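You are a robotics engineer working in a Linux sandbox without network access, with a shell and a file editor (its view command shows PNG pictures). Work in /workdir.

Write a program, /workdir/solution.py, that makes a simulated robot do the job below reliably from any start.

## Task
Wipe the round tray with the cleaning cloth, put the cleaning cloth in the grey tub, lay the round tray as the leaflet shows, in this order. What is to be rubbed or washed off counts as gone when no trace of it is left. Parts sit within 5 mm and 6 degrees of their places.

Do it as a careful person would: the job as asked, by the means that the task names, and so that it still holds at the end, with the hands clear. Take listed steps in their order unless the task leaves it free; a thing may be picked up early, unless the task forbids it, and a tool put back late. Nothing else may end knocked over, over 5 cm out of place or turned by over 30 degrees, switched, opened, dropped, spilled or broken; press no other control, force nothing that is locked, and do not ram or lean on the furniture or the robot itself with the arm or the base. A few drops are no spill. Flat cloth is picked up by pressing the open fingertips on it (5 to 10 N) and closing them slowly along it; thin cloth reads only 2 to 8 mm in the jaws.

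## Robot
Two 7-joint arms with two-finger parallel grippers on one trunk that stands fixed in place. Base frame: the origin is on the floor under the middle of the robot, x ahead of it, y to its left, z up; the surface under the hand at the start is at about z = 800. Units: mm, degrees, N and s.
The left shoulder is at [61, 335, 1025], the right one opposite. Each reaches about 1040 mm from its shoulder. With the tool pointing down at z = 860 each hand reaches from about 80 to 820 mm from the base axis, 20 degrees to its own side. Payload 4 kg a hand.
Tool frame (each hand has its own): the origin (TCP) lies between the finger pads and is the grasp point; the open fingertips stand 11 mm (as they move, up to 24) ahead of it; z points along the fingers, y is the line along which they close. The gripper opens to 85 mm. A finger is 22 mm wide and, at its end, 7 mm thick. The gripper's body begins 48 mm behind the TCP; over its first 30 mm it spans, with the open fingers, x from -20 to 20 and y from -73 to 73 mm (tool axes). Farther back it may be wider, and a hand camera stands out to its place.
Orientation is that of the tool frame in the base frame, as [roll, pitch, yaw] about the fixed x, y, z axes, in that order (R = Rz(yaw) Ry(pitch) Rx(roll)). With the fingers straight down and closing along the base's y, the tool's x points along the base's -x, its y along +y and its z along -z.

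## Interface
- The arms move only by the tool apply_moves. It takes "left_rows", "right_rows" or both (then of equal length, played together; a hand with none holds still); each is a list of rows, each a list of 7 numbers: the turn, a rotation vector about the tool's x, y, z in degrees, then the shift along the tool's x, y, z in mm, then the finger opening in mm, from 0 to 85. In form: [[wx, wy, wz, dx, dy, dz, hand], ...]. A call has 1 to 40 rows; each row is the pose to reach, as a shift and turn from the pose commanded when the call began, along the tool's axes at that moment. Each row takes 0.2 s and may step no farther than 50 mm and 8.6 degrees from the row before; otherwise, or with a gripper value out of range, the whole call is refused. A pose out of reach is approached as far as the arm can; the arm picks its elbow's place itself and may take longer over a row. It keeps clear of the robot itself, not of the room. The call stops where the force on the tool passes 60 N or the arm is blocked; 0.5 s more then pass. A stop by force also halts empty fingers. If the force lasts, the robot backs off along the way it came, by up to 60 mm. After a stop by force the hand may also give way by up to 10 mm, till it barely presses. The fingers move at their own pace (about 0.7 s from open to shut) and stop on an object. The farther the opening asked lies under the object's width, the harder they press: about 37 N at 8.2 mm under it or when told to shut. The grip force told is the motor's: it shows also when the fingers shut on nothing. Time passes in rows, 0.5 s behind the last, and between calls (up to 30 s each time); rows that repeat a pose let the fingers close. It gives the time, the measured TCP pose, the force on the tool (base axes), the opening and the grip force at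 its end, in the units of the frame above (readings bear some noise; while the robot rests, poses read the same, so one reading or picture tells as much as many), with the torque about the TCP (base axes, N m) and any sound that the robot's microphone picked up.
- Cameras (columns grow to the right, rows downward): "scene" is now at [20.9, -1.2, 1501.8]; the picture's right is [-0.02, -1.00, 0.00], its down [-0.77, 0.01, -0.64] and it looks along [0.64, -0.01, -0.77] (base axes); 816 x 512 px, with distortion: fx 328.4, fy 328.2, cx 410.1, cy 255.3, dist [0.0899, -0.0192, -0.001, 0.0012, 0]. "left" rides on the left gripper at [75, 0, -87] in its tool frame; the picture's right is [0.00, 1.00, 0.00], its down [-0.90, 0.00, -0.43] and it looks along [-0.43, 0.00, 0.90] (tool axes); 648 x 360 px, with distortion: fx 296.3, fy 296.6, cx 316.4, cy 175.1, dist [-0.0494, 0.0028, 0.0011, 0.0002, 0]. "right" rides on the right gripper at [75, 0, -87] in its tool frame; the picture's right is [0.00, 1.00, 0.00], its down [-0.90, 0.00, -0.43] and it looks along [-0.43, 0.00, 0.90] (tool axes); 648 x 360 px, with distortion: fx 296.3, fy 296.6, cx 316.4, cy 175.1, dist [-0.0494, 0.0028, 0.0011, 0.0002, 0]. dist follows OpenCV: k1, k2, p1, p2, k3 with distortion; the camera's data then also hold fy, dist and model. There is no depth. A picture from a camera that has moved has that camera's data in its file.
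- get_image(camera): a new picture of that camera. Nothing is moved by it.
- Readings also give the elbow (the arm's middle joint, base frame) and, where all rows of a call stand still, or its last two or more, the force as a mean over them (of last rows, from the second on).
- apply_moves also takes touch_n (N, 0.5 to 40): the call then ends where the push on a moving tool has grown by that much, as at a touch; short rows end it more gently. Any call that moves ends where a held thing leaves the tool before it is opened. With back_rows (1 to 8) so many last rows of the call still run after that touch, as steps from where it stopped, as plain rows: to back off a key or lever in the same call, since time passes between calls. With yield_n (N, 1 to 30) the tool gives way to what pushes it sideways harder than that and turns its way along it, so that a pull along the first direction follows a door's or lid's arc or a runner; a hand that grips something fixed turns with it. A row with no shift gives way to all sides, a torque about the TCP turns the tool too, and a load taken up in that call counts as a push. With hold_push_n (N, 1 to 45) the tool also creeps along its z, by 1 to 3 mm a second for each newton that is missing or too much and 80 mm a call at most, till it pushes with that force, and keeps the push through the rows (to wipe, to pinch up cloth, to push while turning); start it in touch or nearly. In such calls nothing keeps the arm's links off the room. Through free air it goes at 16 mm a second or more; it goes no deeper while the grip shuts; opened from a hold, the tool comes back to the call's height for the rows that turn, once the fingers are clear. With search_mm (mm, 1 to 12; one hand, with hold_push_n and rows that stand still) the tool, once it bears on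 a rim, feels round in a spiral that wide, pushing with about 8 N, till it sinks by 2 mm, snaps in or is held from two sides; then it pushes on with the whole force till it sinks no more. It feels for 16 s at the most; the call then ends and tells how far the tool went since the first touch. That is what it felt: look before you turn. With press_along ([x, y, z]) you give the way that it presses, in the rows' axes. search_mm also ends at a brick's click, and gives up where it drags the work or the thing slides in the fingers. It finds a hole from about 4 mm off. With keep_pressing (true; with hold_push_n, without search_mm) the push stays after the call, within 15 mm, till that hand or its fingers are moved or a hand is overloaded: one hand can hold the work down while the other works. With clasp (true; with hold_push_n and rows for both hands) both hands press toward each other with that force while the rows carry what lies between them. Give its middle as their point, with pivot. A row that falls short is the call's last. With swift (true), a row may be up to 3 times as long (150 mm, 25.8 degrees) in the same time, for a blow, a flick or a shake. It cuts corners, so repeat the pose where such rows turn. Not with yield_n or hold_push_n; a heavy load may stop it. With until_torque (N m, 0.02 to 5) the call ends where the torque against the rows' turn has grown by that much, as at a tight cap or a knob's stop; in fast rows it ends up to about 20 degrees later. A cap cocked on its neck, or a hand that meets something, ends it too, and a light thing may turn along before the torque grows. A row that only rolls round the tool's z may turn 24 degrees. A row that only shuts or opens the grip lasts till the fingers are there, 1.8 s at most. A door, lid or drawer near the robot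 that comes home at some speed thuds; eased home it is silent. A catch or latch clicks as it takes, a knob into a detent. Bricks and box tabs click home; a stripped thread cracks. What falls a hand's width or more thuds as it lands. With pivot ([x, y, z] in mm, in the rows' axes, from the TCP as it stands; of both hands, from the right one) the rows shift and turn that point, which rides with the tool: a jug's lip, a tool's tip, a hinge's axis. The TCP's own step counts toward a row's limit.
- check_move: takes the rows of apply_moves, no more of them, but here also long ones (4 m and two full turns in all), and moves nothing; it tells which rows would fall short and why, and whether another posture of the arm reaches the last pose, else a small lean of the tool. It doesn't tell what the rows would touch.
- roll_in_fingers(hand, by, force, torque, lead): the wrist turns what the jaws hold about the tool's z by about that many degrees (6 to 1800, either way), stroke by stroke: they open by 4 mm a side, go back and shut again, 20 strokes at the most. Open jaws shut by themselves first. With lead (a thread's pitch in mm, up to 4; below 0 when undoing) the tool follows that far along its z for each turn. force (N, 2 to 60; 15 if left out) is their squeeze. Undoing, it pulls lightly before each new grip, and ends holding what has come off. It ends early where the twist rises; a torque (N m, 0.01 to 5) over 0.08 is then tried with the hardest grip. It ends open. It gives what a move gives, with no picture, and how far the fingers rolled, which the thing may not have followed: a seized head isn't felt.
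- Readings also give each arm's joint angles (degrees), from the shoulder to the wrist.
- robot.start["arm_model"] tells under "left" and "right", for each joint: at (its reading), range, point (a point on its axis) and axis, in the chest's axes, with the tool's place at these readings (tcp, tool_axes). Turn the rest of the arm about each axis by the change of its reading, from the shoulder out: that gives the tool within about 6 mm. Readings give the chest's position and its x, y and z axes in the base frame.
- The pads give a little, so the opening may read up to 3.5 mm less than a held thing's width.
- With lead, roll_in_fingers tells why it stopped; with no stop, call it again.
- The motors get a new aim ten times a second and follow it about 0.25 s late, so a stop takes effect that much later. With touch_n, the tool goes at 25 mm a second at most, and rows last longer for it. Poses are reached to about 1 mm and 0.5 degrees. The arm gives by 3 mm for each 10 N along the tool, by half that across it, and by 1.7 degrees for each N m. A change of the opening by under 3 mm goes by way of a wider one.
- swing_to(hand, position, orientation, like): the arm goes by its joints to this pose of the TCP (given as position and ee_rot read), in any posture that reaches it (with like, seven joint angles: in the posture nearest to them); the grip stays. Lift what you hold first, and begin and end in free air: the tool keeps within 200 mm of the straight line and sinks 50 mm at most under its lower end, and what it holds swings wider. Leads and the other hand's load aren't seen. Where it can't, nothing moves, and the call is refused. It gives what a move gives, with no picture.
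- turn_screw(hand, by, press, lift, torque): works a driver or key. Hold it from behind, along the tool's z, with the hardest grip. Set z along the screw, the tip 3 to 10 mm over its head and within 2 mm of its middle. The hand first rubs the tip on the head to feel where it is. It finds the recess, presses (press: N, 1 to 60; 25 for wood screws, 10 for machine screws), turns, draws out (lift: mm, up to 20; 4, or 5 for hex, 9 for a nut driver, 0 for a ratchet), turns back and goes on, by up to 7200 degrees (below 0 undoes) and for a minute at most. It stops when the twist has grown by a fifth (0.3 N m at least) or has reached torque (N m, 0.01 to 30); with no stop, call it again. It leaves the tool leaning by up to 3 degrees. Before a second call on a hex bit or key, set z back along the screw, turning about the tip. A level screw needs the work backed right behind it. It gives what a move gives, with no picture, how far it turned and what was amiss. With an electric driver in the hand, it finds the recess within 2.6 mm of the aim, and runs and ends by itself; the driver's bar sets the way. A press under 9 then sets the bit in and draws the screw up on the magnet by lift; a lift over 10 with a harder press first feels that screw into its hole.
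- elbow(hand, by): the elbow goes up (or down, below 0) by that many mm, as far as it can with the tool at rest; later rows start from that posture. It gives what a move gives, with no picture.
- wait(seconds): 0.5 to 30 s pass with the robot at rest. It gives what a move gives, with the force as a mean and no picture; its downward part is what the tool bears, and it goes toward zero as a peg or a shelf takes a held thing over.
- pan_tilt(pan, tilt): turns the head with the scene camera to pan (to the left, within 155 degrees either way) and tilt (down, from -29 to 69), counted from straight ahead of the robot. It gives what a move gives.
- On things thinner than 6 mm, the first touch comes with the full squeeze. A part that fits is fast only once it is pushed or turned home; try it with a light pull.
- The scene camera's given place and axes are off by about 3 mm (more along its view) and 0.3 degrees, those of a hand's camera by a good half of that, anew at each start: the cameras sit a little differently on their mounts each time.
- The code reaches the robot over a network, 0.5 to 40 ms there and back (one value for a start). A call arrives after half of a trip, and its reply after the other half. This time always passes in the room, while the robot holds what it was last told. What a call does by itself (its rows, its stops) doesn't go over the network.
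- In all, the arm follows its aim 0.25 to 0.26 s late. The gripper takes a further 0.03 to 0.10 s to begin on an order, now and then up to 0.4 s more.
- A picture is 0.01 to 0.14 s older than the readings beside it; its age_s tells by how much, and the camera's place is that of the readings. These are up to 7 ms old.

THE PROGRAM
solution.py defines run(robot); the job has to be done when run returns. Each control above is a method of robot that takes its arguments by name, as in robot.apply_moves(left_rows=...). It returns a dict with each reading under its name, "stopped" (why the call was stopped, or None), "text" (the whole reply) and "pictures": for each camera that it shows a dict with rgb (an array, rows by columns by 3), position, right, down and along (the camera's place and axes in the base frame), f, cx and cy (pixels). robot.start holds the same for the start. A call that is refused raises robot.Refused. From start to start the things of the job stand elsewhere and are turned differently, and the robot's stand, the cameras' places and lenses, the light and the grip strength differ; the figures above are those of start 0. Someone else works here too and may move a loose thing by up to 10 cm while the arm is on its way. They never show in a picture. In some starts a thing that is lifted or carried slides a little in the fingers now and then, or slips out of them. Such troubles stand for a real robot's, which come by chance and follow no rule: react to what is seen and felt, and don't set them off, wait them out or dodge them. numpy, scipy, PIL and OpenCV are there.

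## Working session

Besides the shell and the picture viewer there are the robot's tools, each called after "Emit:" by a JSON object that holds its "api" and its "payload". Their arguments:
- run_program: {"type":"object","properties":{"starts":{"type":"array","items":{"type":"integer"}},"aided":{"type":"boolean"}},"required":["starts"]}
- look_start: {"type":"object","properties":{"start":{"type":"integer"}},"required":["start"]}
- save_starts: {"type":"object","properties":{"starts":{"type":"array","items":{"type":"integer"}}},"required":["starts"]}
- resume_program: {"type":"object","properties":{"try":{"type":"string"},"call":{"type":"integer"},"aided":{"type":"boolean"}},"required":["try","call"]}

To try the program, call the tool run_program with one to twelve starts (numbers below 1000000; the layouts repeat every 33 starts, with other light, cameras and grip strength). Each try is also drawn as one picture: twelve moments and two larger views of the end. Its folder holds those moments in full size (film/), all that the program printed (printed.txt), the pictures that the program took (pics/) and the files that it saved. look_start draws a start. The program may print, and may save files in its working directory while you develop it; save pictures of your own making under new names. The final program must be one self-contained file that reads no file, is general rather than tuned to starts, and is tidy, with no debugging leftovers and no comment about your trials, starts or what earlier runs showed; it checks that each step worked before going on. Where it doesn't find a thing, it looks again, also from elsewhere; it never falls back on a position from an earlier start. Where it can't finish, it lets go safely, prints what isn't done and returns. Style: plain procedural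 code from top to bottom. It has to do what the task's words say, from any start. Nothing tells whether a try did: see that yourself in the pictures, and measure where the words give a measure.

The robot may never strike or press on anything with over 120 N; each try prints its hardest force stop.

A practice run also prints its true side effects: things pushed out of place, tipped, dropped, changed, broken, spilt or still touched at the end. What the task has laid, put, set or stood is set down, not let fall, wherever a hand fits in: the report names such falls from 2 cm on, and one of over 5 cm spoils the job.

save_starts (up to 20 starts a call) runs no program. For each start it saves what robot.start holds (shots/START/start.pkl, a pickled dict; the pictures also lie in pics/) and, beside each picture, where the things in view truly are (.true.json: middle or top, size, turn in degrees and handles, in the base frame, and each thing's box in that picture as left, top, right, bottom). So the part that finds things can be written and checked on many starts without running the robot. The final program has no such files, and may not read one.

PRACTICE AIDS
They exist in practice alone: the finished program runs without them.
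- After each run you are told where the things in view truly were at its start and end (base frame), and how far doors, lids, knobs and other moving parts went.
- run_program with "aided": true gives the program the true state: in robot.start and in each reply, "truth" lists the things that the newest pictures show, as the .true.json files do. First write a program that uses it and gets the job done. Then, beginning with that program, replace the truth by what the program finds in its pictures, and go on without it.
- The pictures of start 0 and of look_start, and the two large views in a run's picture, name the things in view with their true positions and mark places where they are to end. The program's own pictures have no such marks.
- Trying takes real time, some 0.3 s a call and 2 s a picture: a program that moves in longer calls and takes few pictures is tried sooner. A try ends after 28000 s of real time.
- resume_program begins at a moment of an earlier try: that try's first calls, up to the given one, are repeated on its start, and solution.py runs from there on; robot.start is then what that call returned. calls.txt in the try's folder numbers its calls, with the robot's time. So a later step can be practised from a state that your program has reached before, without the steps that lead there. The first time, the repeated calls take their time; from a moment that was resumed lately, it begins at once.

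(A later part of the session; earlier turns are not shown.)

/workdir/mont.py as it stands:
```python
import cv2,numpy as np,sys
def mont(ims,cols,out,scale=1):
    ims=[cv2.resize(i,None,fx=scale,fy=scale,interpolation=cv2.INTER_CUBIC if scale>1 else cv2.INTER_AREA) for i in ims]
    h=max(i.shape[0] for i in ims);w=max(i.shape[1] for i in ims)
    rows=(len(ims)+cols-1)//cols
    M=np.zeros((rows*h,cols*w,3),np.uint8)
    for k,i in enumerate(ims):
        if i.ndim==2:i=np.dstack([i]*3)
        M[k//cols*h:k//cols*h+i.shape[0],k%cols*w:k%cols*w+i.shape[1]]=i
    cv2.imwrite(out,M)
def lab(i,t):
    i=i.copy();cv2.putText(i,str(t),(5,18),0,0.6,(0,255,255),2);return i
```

View /workdir/v/a.png

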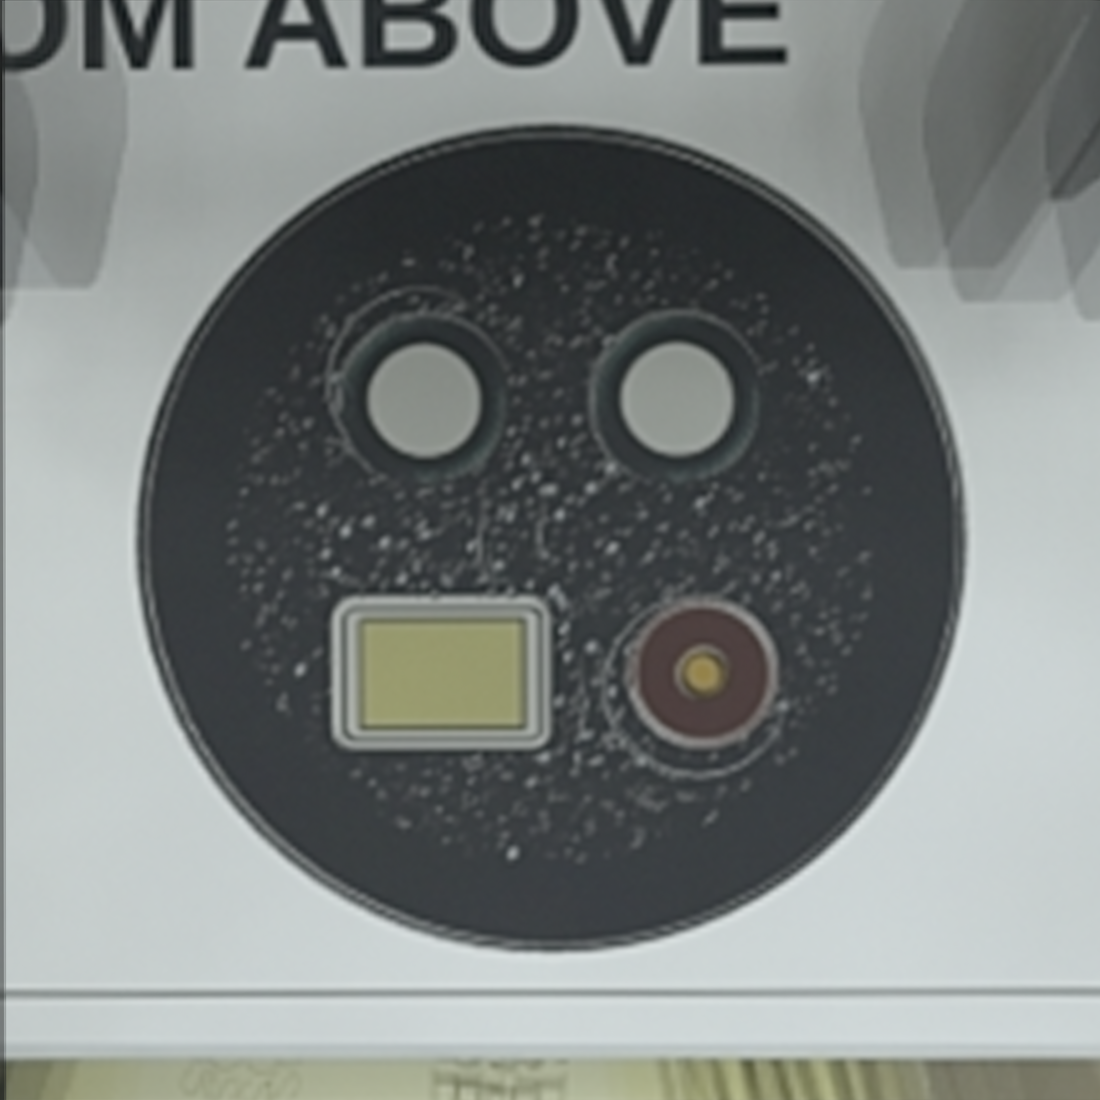

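```bash
cd /workdir
cat > base.py <<'E'
import numpy as np, cv2, pickle
from scipy.spatial.transform import Rotation as Rot
np.set_printoptions(precision=1,suppress=True,linewidth=150)
S={}
CAM=np.array([75.,0,-87])
def note(r):
    for h in ('left','right'):
        if h+'_position' in r:
            S[h]=dict(p=np.array(r[h+'_position'],float),R=Rot.from_euler('xyz',r[h+'_ee_rot'],degrees=True).as_matrix(),
              w=r[h+'_width'],f=np.array(r[h+'_ft_force']),q=np.array(r[h+'_joint angles']),g=r[h+'_finger_force'],open=S.get(h,{}).get('open',85))
    S['r']=r
    return r
def ori(head,tilt=0):
    a,t=np.radians([head,tilt]);h=np.array([np.cos(a),np.sin(a),0]);up=np.array([0,0,1.])
    z=h*np.sin(t)-up*np.cos(t);x=h*np.cos(t)+up*np.sin(t)
    return np.column_stack([x,np.cross(z,x),z])
def path(h,pts,step=45,op=None,hold=0,**kw):
    s=S[h]
    if op is not None:s['open']=op
    p0,R0=s['p'],s['R'];rows=[];p,R=p0,R0
    for q,Q in pts:
        q=np.array(q,float);Q=R if Q is None else Q
        w=Rot.from_matrix(R.T@Q).as_rotvec()
        n=max(1,int(np.ceil(max(np.linalg.norm(q-p)/step,np.degrees(np.linalg.norm(w))/8))))
        for k in range(1,n+1):
            rows.append([*(Rot.from_matrix(R0.T@R)*Rot.from_rotvec(w*k/n)).as_rotvec(degrees=True),*(R0.T@(p+(q-p)*k/n-p0)),s['open']])
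        p,R=q,Q
    rows+=[rows[-1]]*hold
    rows=[[float(v) for v in r] for r in rows]
    r=note(S['robot'].apply_moves(**{h+'_rows':rows[:40]},**kw))
    s=S[h]
    print(h,'->',s['p'],'err',s['p']-p,'w',s['w'],'g',s['g'],'f',s['f'],'q',s['q'].round(0),r['stopped'],len(rows),'t',r['time_s'])
    return r
def go(h,p,R=None,**kw): return path(h,[(p,R)],**kw)
def swing(h,p,R,like=None):
    try:
        kw={} if like is None else dict(like=like)
        r=note(S['robot'].swing_to(hand=h,position=list(map(float,p)),orientation=list(Rot.from_matrix(R).as_euler('xyz',degrees=True)),**kw))
        print('swing',S[h]['p'],S[h]['q'],r['stopped'])
    except S['robot'].Refused as e: print('REF',e)
def begin(robot):
    S['robot']=robot;note(robot.start)
    T={}
    for t in robot.start.get('truth',[]):T.setdefault(t['name'],[]).append(t)
    return T
def pic(c): return S['robot'].get_image(camera=c)['pictures'][c]
E
cat > e1.py <<'E'
def run(robot):
    T=begin(robot)
    r=go('right',[400,-400,1100])
    print(r['text'],r.keys(),r['pictures'].keys())
    go('left',[450,200,1100],ori(270));go('left',[450,200,1100],ori(0))
    go('right',[450,-250,1100],ori(90));go('right',[450,-250,1100],ori(0))
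    for n in ('coaster','tooth beaker','oblong soap dish','wrapped soap','cotton pad jar','jar lid'):
        c=np.array(T[n][0]['centre'])
        R=ori(0,25)
        go('left',c+[0,0,190]-R@CAM,R);pic('left')
    # side views
    go('left',[450,200,1000],ori(0,0))
    for n,hd in (('jar lid',-90),('coaster',-90),('oblong soap dish',-90),('cotton pad jar',-90)):
        c=np.array(T[n][0]['centre'])
        R=ori(hd,-35)
        go('left',c+[0,0,100]+[0,-130,0]-R@CAM,R);pic('left')
    go('left',[450,100,1100],ori(0,0))
    go('right',[450,-130,1150],ori(90,70));pic('right');pic('scene')
    go('left',[450,100,1100],ori(90,0));pic('right')
    go('left',[450,100,1100],op=55,hold=3);pic('right')
    go('left',[450,100,1100],op=0,hold=3);pic('right')
E
cat base.py e1.py > solution.py
```

```text
(no output)
```

Emit:
{"api": "run_program", "payload": {"starts": [24], "aided": true}}

```text
start 24: the program ran to its end; ended at 50 s after 36 calls; force stops 0; side effects: none; picture: runs/006_start24/film.png
truly, at the start (base frame, mm): cleaning cloth middle [686.0, -246.0, 818.0]; round tray middle [692.0, -245.0, 815.0], turned -90.0 degrees; cloth tub top [397.0, -301.0, 804.0], turned -94.0 degrees; coaster middle [339.0, -20.0, 810.0], turned -90.0 degrees; tooth beaker middle [455.0, -124.0, 848.0], turned 39.0 degrees; coaster middle [339.0, -110.0, 810.0], turned -90.0 degrees; tooth beaker middle [515.0, 72.0, 844.0], turned 149.0 degrees; oblong soap dish middle [339.0, 155.0, 810.0], turned -90.0 degrees; wrapped soap middle [339.0, 63.0, 815.0], turned -90.0 degrees; cotton pad jar middle [366.0, 296.0, 830.0], turned -16.0 degrees; jar lid middle [530.0, -30.0, 815.0], turned -175.0 degrees; grey tub middle [397.0, -301.0, 827.0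], turned -94.0 degrees; steel service tray middle [385.0, 25.0, 807.0], turned -90.0 degrees
truly, at the end (base frame, mm): cleaning cloth middle [686.0, -246.0, 818.0]; round tray middle [692.0, -245.0, 815.0], turned -90.0 degrees; cloth tub top [397.0, -301.0, 804.0], turned -94.0 degrees; coaster middle [339.0, -20.0, 810.0], turned -90.0 degrees; tooth beaker middle [455.0, -124.0, 848.0], turned 39.0 degrees; coaster middle [339.0, -110.0, 810.0], turned -90.0 degrees; tooth beaker middle [515.0, 72.0, 844.0], turned 149.0 degrees; oblong soap dish middle [339.0, 155.0, 810.0], turned -90.0 degrees; wrapped soap middle [339.0, 63.0, 815.0], turned -90.0 degrees; cotton pad jar middle [366.0, 296.0, 830.0], turned -16.0 degrees; jar lid middle [530.0, -30.0, 815.0], turned -175.0 degrees; steel service tray middle [385.0, 25.0, 807.0], turned -90.0 degrees; grey tub middle [397.0, -301.0, 827.0], turned -94.0 degrees
truly, parts that move: towel ring turns from 0 (shut) to 100 (open) degrees: 0 at the start, 0 to 0 on the way, 0 at the end; basin stopper slides from 0 (shut) to 13 (open) mm: 13 at the start, 13 to 13 on the way, 13 at the end
ne 12 t 7.1
right -> [ 447.1 -252.7 1099. ] err [-2.9 -2.7 -1. ] w 85.3 g 0.1 f [ 0.1 -0.5  1.2] q [-30.  19. -58.  83.  17.  87.  62.] None 12 t 10.0
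right -> [ 449.5 -248.9 1099.7] err [-0.5  1.1 -0.3] w 85.3 g 0.1 f [-0.8  0.   0. ] q [-18.  15. -39.  82.   9.  86. -21.] None 12 t 12.9
left -> [304.4 -21.4 889.8] err [-3.4 -1.4  0.3] w 85.4 g 0.1 f [ 0.6  1.  -0.6] q [ 86.  24.  18. 117.  30.  35. -94.] None 8 t 15.2
left -> [ 425.8 -122.5  926.5] err [ 2.   1.5 -1. ] w 85.4 g 0.0 f [ 1.   0.  -0.1] q [ 70.  35.  12.  86.  20.  49. -73.] None 4 t 16.5
left -> [310.3 153.9 888. ] err [ 2.5 -1.1 -1.5] w 85.4 g 0.1 f [-0.5 -0.4 -0.2] q [ 80.   8.  28. 144.  50.  21. -99.] None 7 t 19.2
left -> [306.6  62.9 895.9] err [-1.2 -0.1  1.4] w 85.4 g 0.1 f [ 0.  -0.4  0.4] q [ 83.  15.  20. 130.  37.  30. -96.] None 3 t 21.2
left -> [328.6 237.7 907.5] err [ -6.2 -58.3  -2. ] w 85.4 g 0.1 f [ 0.  -0.8  0. ] q [-51.  11. -92. 145.  62.  30. -92.] None 6 t 26.6
left -> [497.4 -29.2 890.3] err [-1.4  0.8 -4.2] w 85.4 g 0.1 f [ 0.2 -0.2  0.3] q [  17.   47.  -55.   96.   71.   63. -100.] None 8 t 29.3
left -> [ 452.9  200.  1000.1] err [2.9 0.  0.1] w 85.4 g 0.0 f [-0.6 -0.1  1. ] q [-29.  40. -81.  94.  39.  81. -56.] None 6 t 31.2
left -> [527.  -36.3 893.6] err [-3.  12.4  6.8] w 85.4 g 0.0 f [-0.4 -0.5 -0.2] q [ 46.  74. -20.  16.  41. 118.  39.] None 12 t 34.6
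left -> [515.4 -37.  893. ] err [176.4   1.7  11.2] w 85.4 g 0.1 f [-1.2  0.  -0.3] q [ 46.  71. -21.  23.  40. 115.  35.] None 5 t 36.3
left -> [515.4 -36.9 893. ] err [ 176.4 -173.2   11.2] w 85.4 g 0.0 f [ 0.  -0.4 -0.2] q [ 46.  71. -21.  23.  40. 115.  35.] None 6 t 37.1
left -> [515.4 -36.9 893. ] err [ 149.4 -314.2   -8.8] w 85.4 g 0.0 f [ 0.7  0.5 -0.7] q [ 46.  71. -21.  23.  40. 115.  35.] None 8 t 37.8
left -> [ 450.5   99.7 1098.9] err [ 0.5 -0.3 -1.1] w 85.4 g 0.1 f [-0.1 -0.6 -0.7] q [ 16.  21. -22.  72.   8.  88. -37.] None 12 t 40.8
right -> [ 449.4 -129.8 1150.9] err [-0.6  0.2  0.9] w 85.3 g 0.0 f [ 1.  -0.6  0.2] q [-57.  34. -67. 102. -44.  64. 107.] None 14 t 44.2
left -> [ 449.9  101.3 1101.6] err [-0.1  1.3  1.6] w 85.4 g 0.0 f [0.7 0.1 0.7] q [  28.   19.   -4.   73.    1.   88. -122.] None 12 t 47.2
left -> [ 451.1   99.9 1098.3] err [ 1.1 -0.1 -1.7] w 55.2 g 0.1 f [-0.1  0.4  0.7] q [  28.   19.   -4.   73.    1.   87. -122.] None 4 t 48.6
left -> [ 449.7   99.9 1100.1] err [-0.3 -0.1  0.1] w 0.1 g 15.0 f [-0.8 -0.1 -0.3] q [  28.   19.   -4.   73.    1.   88. -122.] None 4 t 49.9
```

```bash
cd /workdir; head -c 2200 runs/006_start24/printed.txt | tail -c 1500; ls runs/006_start24/pics/*.png | tr '\n' ' ' | sed 's/runs.006_start24.pics.//g'; python3 -c "
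from mont import *
import glob
f=sorted(glob.glob('runs/006_start24/pics/*left.png'))
f=f[1:8]
mont([cv2.imread(x)[:,100:550] for x in f],4,'v/a.png',1.1)
f=sorted(glob.glob('runs/006_start24/pics/*right.png'))
mont([cv2.imread(x) for x in f[-4:]],2,'v/b.png',1.3)"
```

```text
393.6]
right joints allow a turn about the tool's z of: [360.0, -50.0]
chest position: [-0.1, -0.0, 1024.9]
chest axes: [[1.0, 0.0, 0.0], [0.0, 1.0, 0.0], [0.0, 0.0, 1.0]]
head pan, tilt: [-1.1, 52.4] dict_keys(['stopped', 'text', 'time_s', 'left_position', 'left_ee_rot', 'left_ft_force', 'left_torque', 'left_width', 'left_finger_force', 'left_joint angles', 'left_elbow', 'right_position', 'right_ee_rot', 'right_ft_force', 'right_torque', 'right_width', 'right_finger_force', 'right_joint angles', 'right_elbow', "right joints allow a turn about the tool's z of", 'chest position', 'chest axes', 'head pan, tilt', 'truth', 'pictures']) dict_keys([])
left -> [ 447.7  199.7 1101.8] err [-2.3 -0.3  1.8] w 85.4 g 0.1 f [ 1.  -1.1 -0.4] q [16. 13. -3. 81.  1. 85. 71.] None 12 t 4.1
left -> [ 452.1  200.7 1097.3] err [ 2.1  0.7 -2.7] w 85.4 g 0.0 f [-0.2 -0.3 -0.7] q [ 25.  14.   9.  81.  -2.  86. -16.] None 12 t 7.1
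right -> [ 447.1 -252.7 1099. ] err [-2.9 -2.7 -1. ] w 85.3 g 0.1 f [ 0.1 -0.5  1.2] q [-30.  19. -58.  83.  17.  87.  62.] None 12 t 10.0
right -> [ 449.5 -248.9 1099.7] err [-0.5  1.1 -0.3] w 85.3 g 0.1 f [-0.8  0.   0. ] q [-18.  15. -39.  82.   9.  86. -21.] None 12 t 12.9
left -> [304.4 -21.4 889.8] err [-3.4 -1.4  0.3] w 85.4 g 0.1 f [ 0.6  1.  -0.6] q [ 86.  24.  18. 117.  30.  35. -94.] None 8 t 15.2
left -> [ 425.8 -122.5  926.5] err [ 2.   1.5 -1. ] w 85.4 g 0.0 f [ 1.   0.  -0.1] q [ 70.  35.  12.  86.  20.  49. -73.] None 4 t 16.5
left -> [310.3 153.9 888. ] er000_left.png 000_right.png 000_scene.png 009_left.png 011_left.png 014_left.png 016_left.png 019_left.png 021_left.png 025_left.png 027_left.png 029_left.png 031_left.png 035_right.png 036_scene.png 038_right.png 040_right.png 043_right.png 
```

View /workdir/v/a.png

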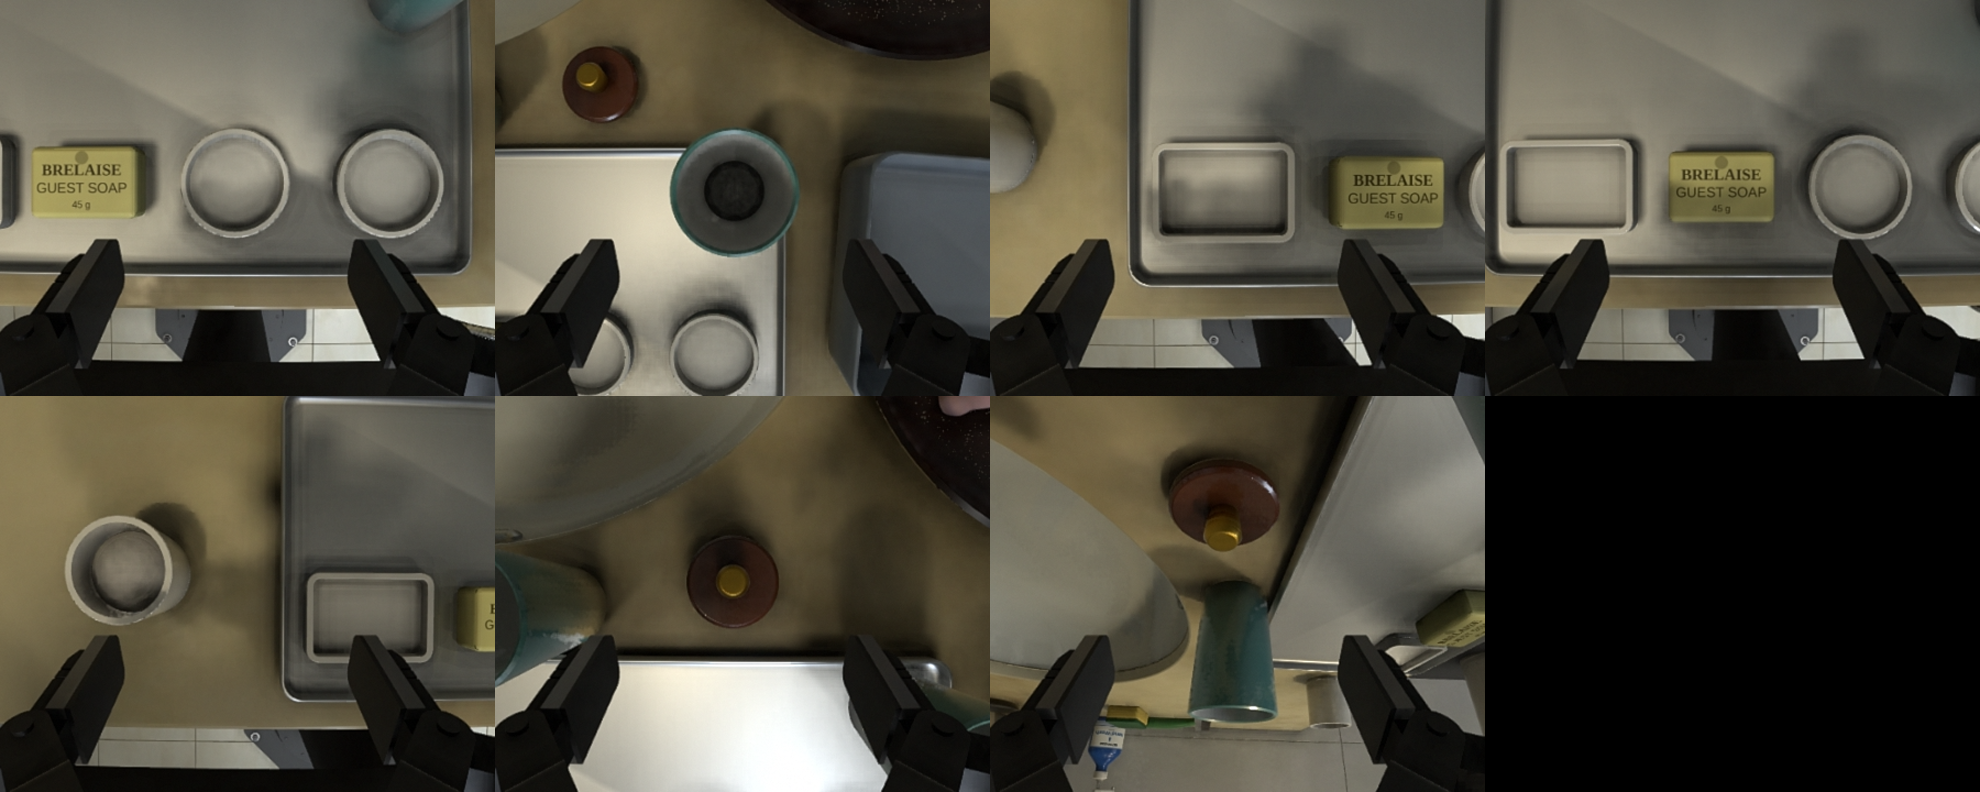

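View /workdir/v/b.png

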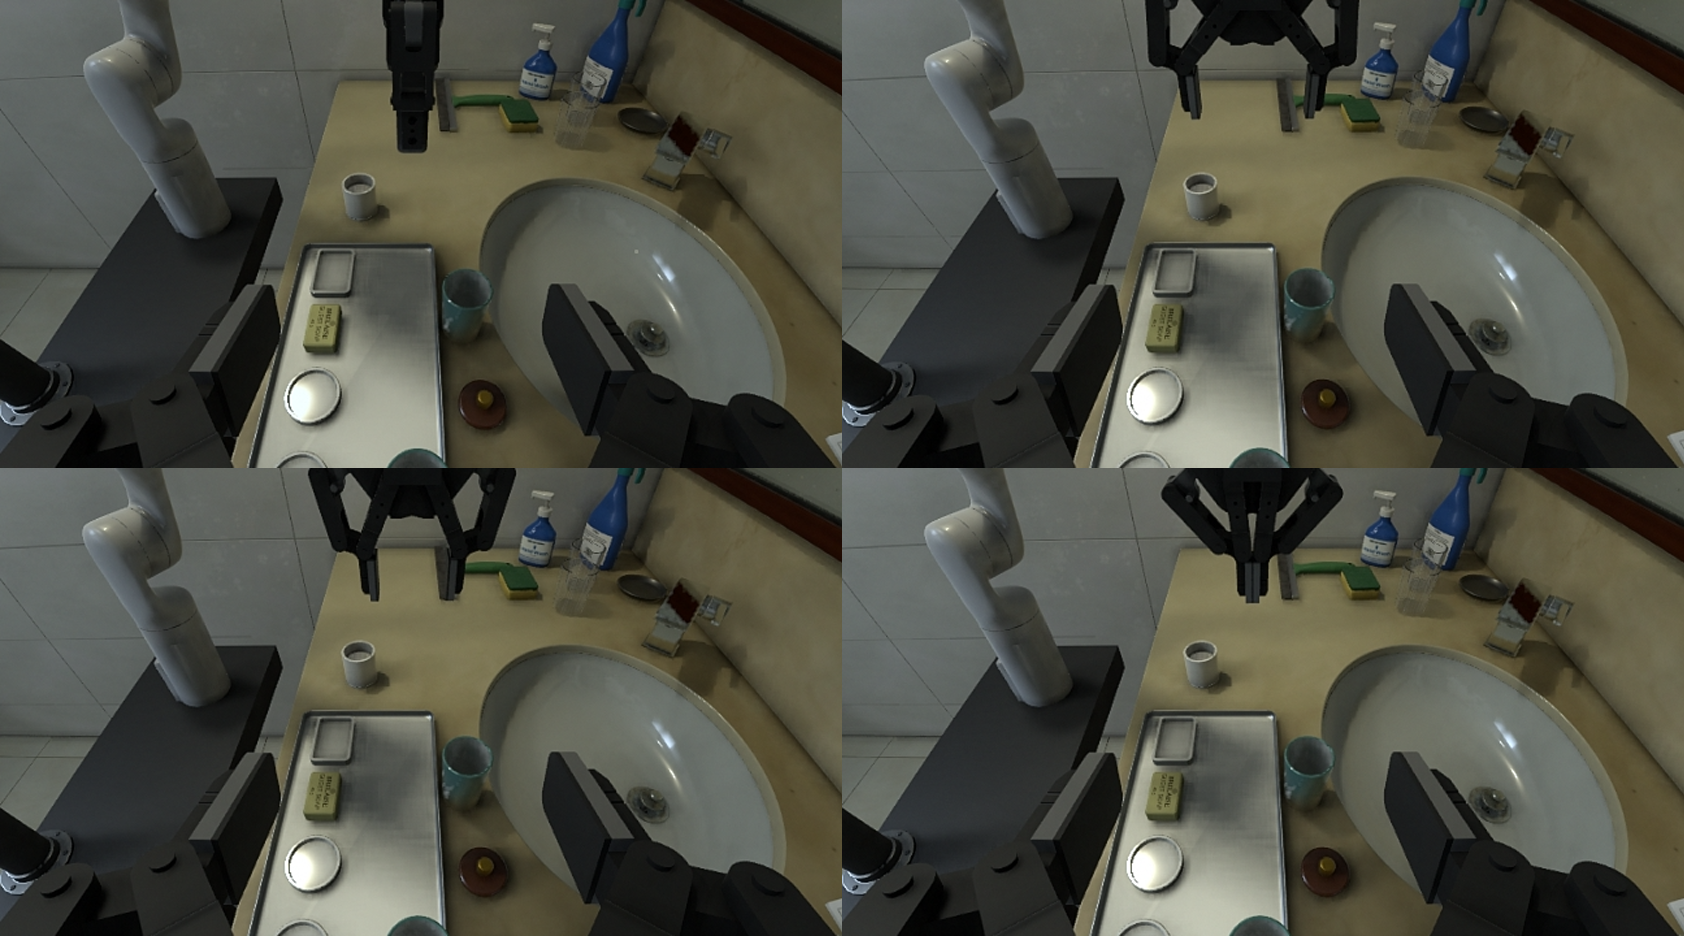

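```bash
cd /workdir; python3 - <<'E'
s=open('base.py').read()
s=s.replace("""open=S.get(h,{}).get('open',85))""","""open=S.get(h,{}).get('open',85),cmd=S.get(h,{}).get('cmd'))""")
s=s.replace("p0,R0=s['p'],s['R'];rows","p0,R0=s['cmd'] or (s['p'],s['R']);rows")
s=s.replace("""    s=S[h]
    print(h,""","""    s=S[h]
    s['cmd']=None if (r['stopped'] or 'hold_push_n' in kw or 'yield_n' in kw or np.linalg.norm(s['p']-p)>8) else (p,R)
    extra=[k for k in r if k not in KEYS]
    if extra:print({k:r[k] for k in extra})
    print(h,""")
s=s.replace("S={}","S={}\nKEYS=['stopped', 'text', 'time_s', 'left_position', 'left_ee_rot', 'left_ft_force', 'left_torque', 'left_width', 'left_finger_force', 'left_joint angles', 'left_elbow', 'right_position', 'right_ee_rot', 'right_ft_force', 'right_torque', 'right_width', 'right_finger_force', 'right_joint angles', 'right_elbow', \"right joints allow a turn about the tool's z of\",\"left joints allow a turn about the tool's z of\", 'chest position', 'chest axes', 'head pan, tilt', 'truth', 'pictures']")
s=s.replace("        print('swing'","        S[h]['cmd']=None\n        print('swing'")
open('base.py','w').write(s)
E
cat > e2.py <<'E'
def wait(t):
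    r=note(S['robot'].wait(seconds=t));print('wait',S['right']['p'],S['right']['f'],S['right']['w'])
def tr(r):
    for t in r['truth']:
        if t['name'] in('cleaning cloth','round tray'):print(t)
def run(robot):
    T=begin(robot);h='right'
    c=np.array(T['round tray'][0]['centre'])
    go('left',[400,350,1100])
    path(h,[([450,-250,1100],ori(90)),([500,-250,1100],ori(0))]);wait(.5);wait(1)
    R=ori(0,25);go(h,c+[0,0,250]-R@CAM,R);wait(.5);pic(h)
    R=ori(0,10)
    g=np.array([c[0]-10,c[1],860]);go(h,g,R,hold=2);pic(h)
    r=go(h,g-[0,0,55],touch_n=4);print(r['text'])
    s=S[h];p=s['p']
    rows=[[0,0,0,0,0,0,float(w)] for w in list(np.linspace(85,0,18))+[0]*4]
    r=note(robot.apply_moves(right_rows=rows,hold_push_n=8));print(r['text']);S[h]['open']=0
    pic(h)
    go(h,S[h]['p']+[0,0,150],hold=2);pic(h);tr(robot.get_image(camera='scene'))
    R=ori(0,20)
    go(h,[c[0]-10,c[1],850],R)
    go(h,[c[0]-10,c[1],810],R,touch_n=5)
    pic(h);pic('scene')
    z=S[h]['p'][2]
    r=path(h,[([c[0]-10,c[1]+y,z],R) for y in (90,-90,0)],step=15,hold_push_n=8,press_along=list(R.T@[0,0,-1.]));print(r['text'])
    pic(h);tr(robot.get_image(camera='scene'))
    go(h,S[h]['p']+[0,0,150],hold=2)
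    R=ori(0,25);go(h,c+[-120,0,250]-R@CAM,R);wait(.5);pic(h);pic('scene')
E
cat base.py e2.py > solution.py
```

```text
(no output)
```

Emit:
{"api": "run_program", "payload": {"starts": [24], "aided": true}}

```text
start 24: the program ran to its end; ended at 37 s after 27 calls; force stops 0; side effects: cloth is still touched; picture: runs/007_start24/film.png
truly, at the start (base frame, mm): cleaning cloth middle [686.0, -246.0, 818.0]; round tray middle [692.0, -245.0, 815.0], turned -90.0 degrees; cloth tub top [397.0, -301.0, 804.0], turned -94.0 degrees; coaster middle [339.0, -20.0, 810.0], turned -90.0 degrees; tooth beaker middle [455.0, -124.0, 848.0], turned 39.0 degrees; coaster middle [339.0, -110.0, 810.0], turned -90.0 degrees; tooth beaker middle [515.0, 72.0, 844.0], turned 149.0 degrees; oblong soap dish middle [339.0, 155.0, 810.0], turned -90.0 degrees; wrapped soap middle [339.0, 63.0, 815.0], turned -90.0 degrees; cotton pad jar middle [366.0, 296.0, 830.0], turned -16.0 degrees; jar lid middle [530.0, -30.0, 815.0], turned -175.0 degrees; grey tub middle [397.0, -301.0, 827.0], turned -94.0 degrees; steel service tray middle [385.0, 25.0, 807.0], turned -90.0 degrees
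truly, at the end (base frame, mm): cleaning cloth middle [551.0, -241.0, 924.0]; round tray middle [692.0, -245.0, 815.0], turned -90.0 degrees; cloth tub top [397.0, -301.0, 804.0], turned -94.0 degrees; coaster middle [339.0, -20.0, 810.0], turned -90.0 degrees; tooth beaker middle [455.0, -124.0, 848.0], turned 39.0 degrees; coaster middle [339.0, -110.0, 810.0], turned -90.0 degrees; tooth beaker middle [515.0, 72.0, 844.0], turned 149.0 degrees; oblong soap dish middle [339.0, 155.0, 810.0], turned -90.0 degrees; wrapped soap middle [339.0, 63.0, 815.0], turned -90.0 degrees; cotton pad jar middle [366.0, 296.0, 830.0], turned -16.0 degrees; jar lid middle [530.0, -30.0, 815.0], turned -175.0 degrees; grey tub middle [397.0, -301.0, 827.0], turned -94.0 degrees; steel service tray middle [385.0, 25.0, 807.0], turned -90.0 degrees; leaflet middle [932.0, -260.0, 967.0], turned -90.0 degrees; shower cap sachet middle [906.0, -194.0, 808.0]; cotton buds sachet middle [909.0, -330.0, 808.0]
truly, parts that move: amenity box lid turns from 0 (shut) to 100 (open) degrees: -0 at the start, -0 to -0 on the way, -0 at the end
.0, 963.0], [720.0, -205.0, 944.0], [643.0, -204.0, 903.0], [650.0, -290.0, 911.0]], 'top_z': 990.0}
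{'name': 'round tray', 'centre': [692.0, -245.0, 815.0], 'size': [302.0, 302.0, 30.0], 'yaw': -90.0, 'tilt': 0, 'foot_top_z': [800.0, 830.0]}
right -> [ 678.8 -243.8  845. ] err [-3.2  1.2 -5. ] w 13.7 g 18.7 f [ 0.5 -0.6  0.4] q [ -2.  44. -20.  87.  31.  35. -34.] None 4 t 26.4
{'stopped in row 1 (right hand)': "the force on the tool changed by as much as was asked; the commanded pose now lies on the row's line, as far along as the tool got"}
right -> [ 679.7 -242.4  836.7] err [-2.3  2.6 26.7] w 13.7 g 19.0 f [0.  0.9 2.5] q [ -2.  45. -19.  87.  32.  34. -34.] stopped in row 1 (right hand): the force on the tool changed by as much as was asked; the commanded pose now lies on the row's line, as far along as the tool got 1 t 27.7
right -> [ 683.1 -248.9  835.6] err [ 1.1 -3.9 -1.1] w 13.7 g 18.3 f [-1.6 -1.9  8.7] q [ -1.  44. -16.  88.  29.  32. -32.] None 24 t 33.1
time_s: 33.1
left_position: [399.1, 349.5, 1098.2]
left_ee_rot: [-180.0, 0.0, -180.0]
left_ft_force: [-0.1, -0.7, 0.3]
left_torque: [0.0, -0.01, -0.02]
left_width: 85.4
left_finger_force: 0.1
left_joint angles: [-53.0, 8.7, -57.1, 91.7, 7.3, 83.7, 175.4]
left_elbow: [87.5, 382.2, 1443.7]
right_position: [683.1, -248.9, 835.6]
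right_ee_rot: [179.9, -20.4, -0.2]
right_ft_force: [-1.6, -1.9, 8.7]
right_torque: [-0.1, 0.06, 0.05]
right_width: 13.7
right_finger_force: 18.3
right_joint angles: [-0.9, 44.3, -16.5, 88.1, 29.2, 31.5, -32.1]
right_elbow: [353.6, -340.5, 1326.3]
right joints allow a turn about the tool's z of: [210.0, -230.0]
chest position: [-0.3, -0.0, 1024.9]
chest axes: [[1.0, 0.0, 0.0002], [0.0, 1.0, 0.0], [-0.0002, 0.0, 1.0]]
head pan, tilt: [-1.1, 52.4]
{'name': 'cleaning cloth', 'centre': [692.0, -247.0, 819.0], 'corners': [[753.0, -260.0, 824.0], [727.0, -208.0, 815.0], [656.0, -186.0, 810.0], [658.0, -313.0, 815.0]], 'top_z': 847.0}
{'name': 'round tray', 'centre': [692.0, -245.0, 815.0], 'size': [302.0, 302.0, 30.0], 'yaw': -90.0, 'tilt': 0, 'foot_top_z': [800.0, 830.0]}
{'left_mean force': [0.04, -0.48, -0.01], 'right_mean force': [-0.39, -0.11, 0.73]}
right -> [ 680.3 -245.8  980.7] err [-2.8  3.1 -4.9] w 13.7 g 18.3 f [-0.4 -0.1 -1. ] q [ -4.  35. -23.  77.  22.  52. -24.] None 6 t 34.9
right -> [ 538.4 -244.1  950.9] err [-2.4  0.9 -3.6] w 13.7 g 17.9 f [ 0.6 -1.5  0.3] q [ -4.  17. -22. 113.  26.  29. -36.] None 4 t 36.2
wait [ 538.6 -243.6  949.9] [-0.4 -0.4  0. ] 13.7
```

```bash
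cd /workdir; grep -v -E '^(left_|chest|head|right_(joint|elbow|torque|ee))' runs/007_start24/printed.txt | head -40 | cut -c1-260; python3 -c "
from mont import *
import glob
f=sorted(glob.glob('runs/007_start24/pics/*right.png'))[1:]
g=sorted(glob.glob('runs/007_start24/pics/*scene.png'))[1:]
G=lambda i:(255*(i/255)**0.7).astype(np.uint8)
mont([G(cv2.imread(x)[:,80:560]) for x in f]+[G(cv2.resize(cv2.imread(x)[80:260,400:640],None,fx=2,fy=2)) for x in g],4,'v/a.png',1)"
```

```text
left -> [ 399.2  349.5 1098.1] err [-0.8 -0.5 -1.9] w 85.4 g 0.1 f [0.4 1.1 0.8] q [-53.   9. -57.  92.   7.  84. 175.] None 8 t 2.7
right -> [ 499.5 -251.4 1099.9] err [-0.5 -1.4 -0.1] w 85.3 g 0.1 f [ 0.  -0.3  0.5] q [-12.  22. -34.  73.  12.  88. -21.] None 24 t 8.1
wait [ 499.3 -251.5 1100.3] [-0.2 -0.7 -0.7] 85.3
wait [ 499.3 -251.5 1100.2] [ 0.9 -0.6  1.2] 85.3
right -> [ 658.3 -246.2  953. ] err [-2.5 -1.2 -1.5] w 85.3 g 0.1 f [ 0.6  0.3 -0.1] q [ -6.  32. -26.  91.  30.  39. -33.] None 5 t 12.3
wait [ 658.3 -246.3  953.1] [-0.4  0.8  0.6] 85.3
{'left_mean force': [0.08, -0.44, 0.31], 'right_mean force': [0.2, 0.24, -0.3]}
right -> [ 680.7 -246.9  858.1] err [-1.3 -1.9 -1.9] w 85.3 g 0.1 f [0.  0.2 0. ] q [ -5.  48. -26.  74.  26.  53. -26.] None 5 t 14.9
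{'stopped in row 2 (right hand)': "the force on the tool changed by as much as was asked; the commanded pose now lies on the row's line, as far along as the tool got"}
right -> [ 683.1 -245.4  823. ] err [ 1.1 -0.4 18. ] w 85.3 g 0.4 f [-0.4 -0.1  3.3] q [ -4.  51. -24.  75.  27.  49. -27.] stopped in row 2 (right hand): the force on the tool changed by as much as was asked; the commanded pose now lies on the row's line, as 
time_s: 17.4
right_position: [683.1, -245.4, 823.0]
right_ft_force: [-0.4, -0.1, 3.3]
right_width: 85.3
right_finger_force: 0.4
right joints allow a turn about the tool's z of: [200.0, -220.0]
stopped in row 2 (right hand): the force on the tool changed by as much as was asked; the commanded pose now lies on the row's line, as far along as the tool got
time_s: 23.2
right_position: [682.8, -246.5, 835.0]
right_ft_force: [0.3, -1.8, 8.4]
right_mean force: [0.01, -1.62, 9.44]
right_width: 14.1
right_finger_force: 19.3
right joints allow a turn about the tool's z of: [200.0, -220.0]
{'left_mean force': [0.06, 0.04, 0.11], 'right_mean force': [-0.22, -0.36, 0.66]}
right -> [ 679.5 -246.9  981.2] err [-3.3 -0.4 -3.8] w 13.7 g 18.6 f [0.  0.7 0.5] q [ -4.  42. -27.  62.  21.  70. -20.] None 6 t 25.0
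{'name': 'cleaning cloth', 'centre': [685.0, -245.0, 953.0], 'corners': [[746.0, -261.0, 963.0], [720.0, -205.0, 944.0], [643.0, -204.0, 903.0], [650.0, -290.0, 911.0]], 'top_z': 990.0}
{'name': 'round tray', 'centre': [692.0, -245.0, 815.0], 'size': [302.0, 302.0, 30.0], 'yaw': -90.0, 'tilt': 0, 'foot_top_z': [800.0, 830.0]}
right -> [ 678.8 -243.8  845. ] err [-3.2  1.2 -5. ] w 13.7 g 18.7 f [ 0.5 -0.6  0.4] q [ -2.  44. -20.  87.  31.  35. -34.] None 4 t 26.4
{'stopped in row 1 (right hand)': "the force on the tool changed by as much as was asked; the commanded pose now lies on the row's line, as far along as the tool got"}
right -> [ 679.7 -242.4  836.7] err [-2.3  2.6 26.7] w 13.7 g 19.0 f [0.  0.9 2.5] q [ -2.  45. -19.  87.  32.  34. -34.] stopped in row 1 (right hand): the force on the tool changed by as much as was asked; the commanded pose now lies on the row's line, as fa
right -> [ 683.1 -248.9  835.6] err [ 1.1 -3.9 -1.1] w 13.7 g 18.3 f [-1.6 -1.9  8.7] q [ -1.  44. -16.  88.  29.  32. -32.] None 24 t 33.1
time_s: 33.1
right_position: [683.1, -248.9, 835.6]
right_ft_force: [-1.6, -1.9, 8.7]
right_width: 13.7
right_finger_force: 18.3
right joints allow a turn about the tool's z of: [210.0, -230.0]
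{'name': 'cleaning cloth', 'centre': [692.0, -247.0, 819.0], 'corners': [[753.0, -260.0, 824.0], [727.0, -208.0, 815.0], [656.0, -186.0, 810.0], [658.0, -313.0, 815.0]], 'top_z': 847.0}
{'name': 'round tray', 'centre': [692.0, -245.0, 815.0], 'size': [302.0, 302.0, 30.0], 'yaw': -90.0, 'tilt': 0, 'foot_top_z': [800.0, 830.0]}
```

View /workdir/v/a.png

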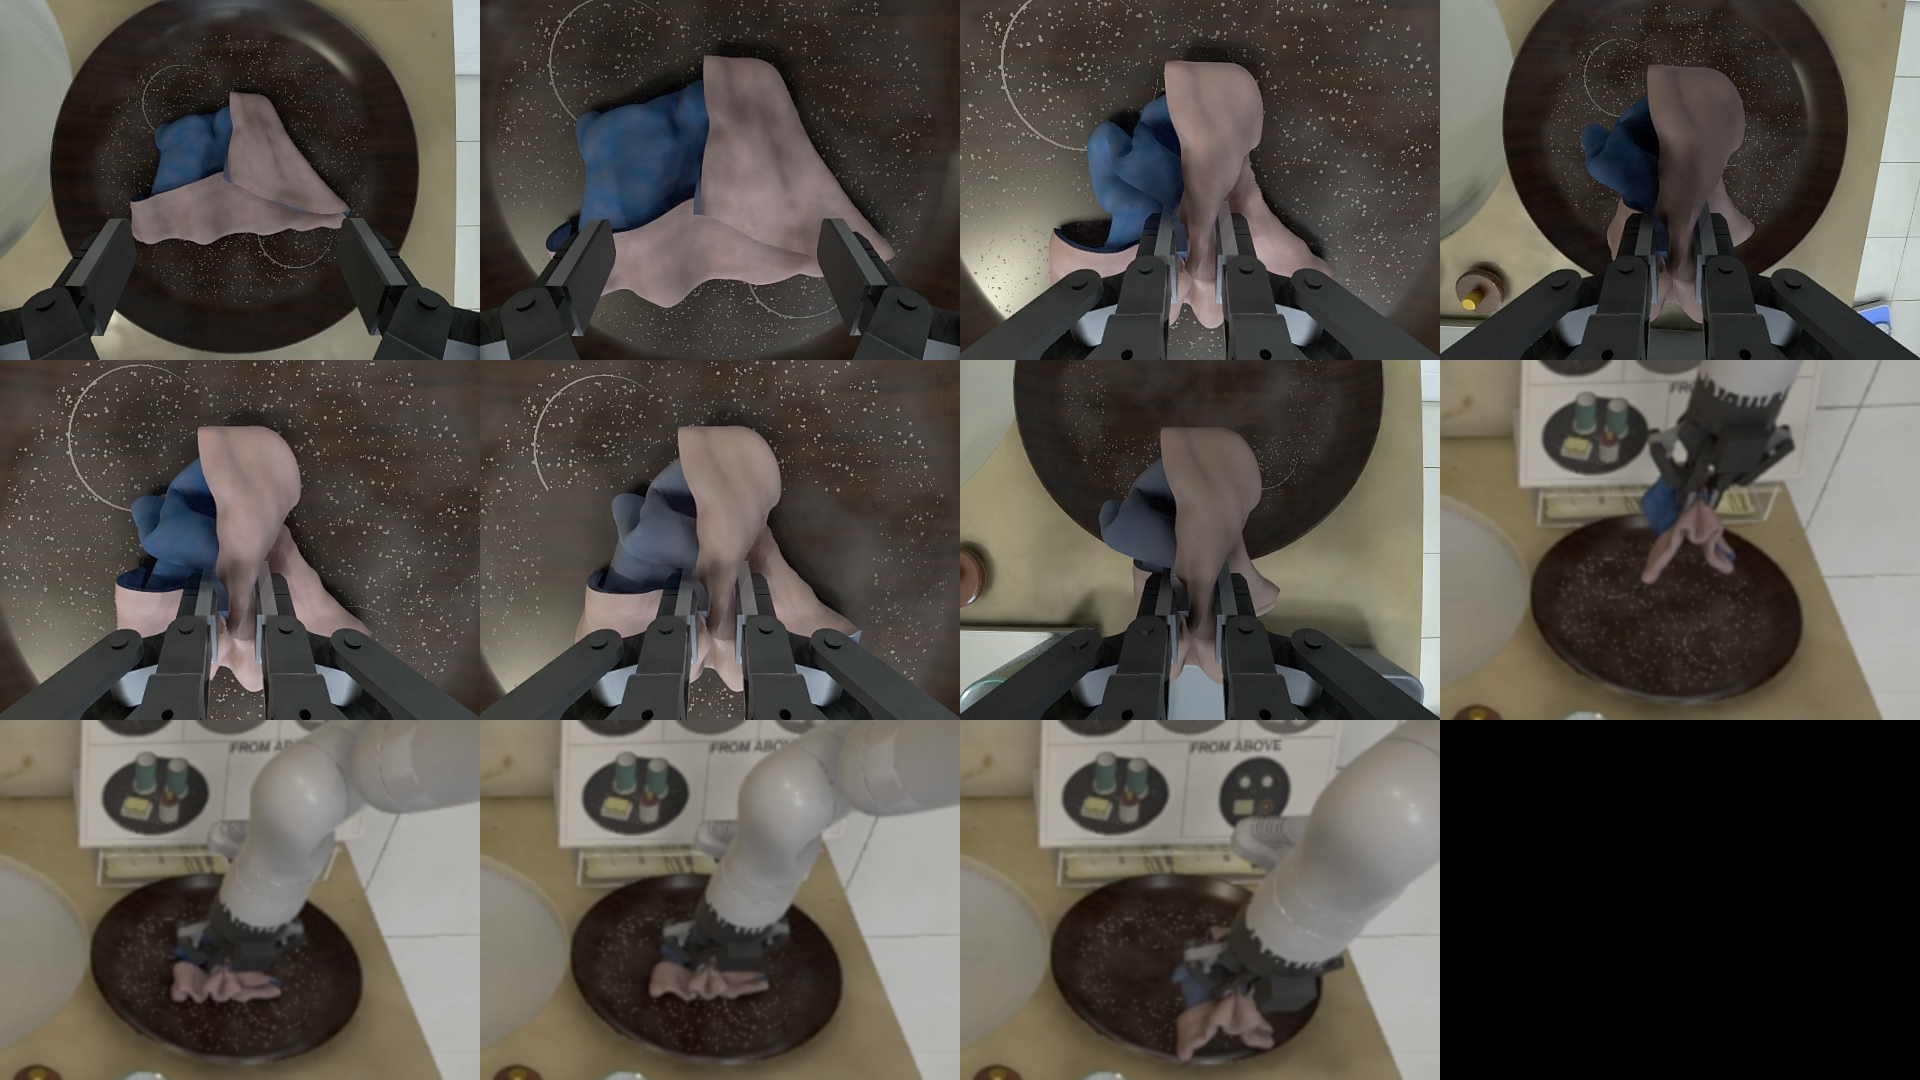

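```bash
cd /workdir; cat > e2.py <<'E'
def wait(t):
    r=note(S['robot'].wait(seconds=t));print('wait',S['right']['p'],S['right']['f'],S['right']['w'])
def tr(r):
    for t in r['truth']:
        if t['name'] in('cleaning cloth','round tray'):print(t)
def run(robot):
    T=begin(robot);h='right'
    c=np.array(T['round tray'][0]['centre'])
    go('left',[400,350,1100])
    path(h,[([450,-250,1100],ori(90)),([500,-250,1100],ori(0))])
    R=ori(0,10)
    g=np.array([c[0]-10,c[1],860]);go(h,g,R,hold=2)
    r=go(h,g-[0,0,55],touch_n=4)
    rows=[[0,0,0,0,0,0,float(w)] for w in list(np.linspace(85,0,18))+[0]*4]
    r=note(robot.apply_moves(right_rows=rows,hold_push_n=8));S[h]['open']=0
    go(h,S[h]['p']+[0,0,60],hold=2)
    R=ori(0,20)
    go(h,[c[0]-10,c[1],850],R)
    go(h,[c[0]-10,c[1],810],R,touch_n=5)
    for k in range(2):
      for rad in (25,55,85,108):
        z=S[h]['p'][2]
        n=min(36,int(rad*6.28/18)+1)
        a=np.linspace(0,2*np.pi,n+1)
        r=path(h,[([c[0]-8+rad*np.cos(t),c[1]+rad*np.sin(t),z],R) for t in a],step=25,hold_push_n=8,press_along=list(R.T@[0,0,-1.]))
      tr(robot.get_image(camera='scene'))
      go(h,S[h]['p']+[0,0,150],hold=2)
      Q=ori(0,25);go(h,c+[-150,0,220]-Q@CAM,Q);pic(h)
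      if k==0:
        go(h,[c[0]-10,c[1],950],R)
        go(h,[c[0]-10,c[1],850],R)
        go(h,[c[0]-10,c[1],810],R,touch_n=5)
    t=np.array(T['grey tub'][0]['centre'])
    go(h,[t[0],t[1],980],ori(0));pic(h);tr(robot.get_image(camera='scene'))
    go(h,[t[0],t[1],850]);go(h,[t[0],t[1],815],touch_n=3)
    go(h,S[h]['p']+[0,0,2],op=60,hold=3)
    go(h,[t[0],t[1],1000]);pic(h);tr(robot.get_image(camera='scene'))
    for d in ([0,0,230],[0,0,170],[50,0,150]):
        go(h,c+d-Q@CAM,Q,op=85);pic(h)
E
cat base.py e2.py > solution.py
```

```text
(no output)
```

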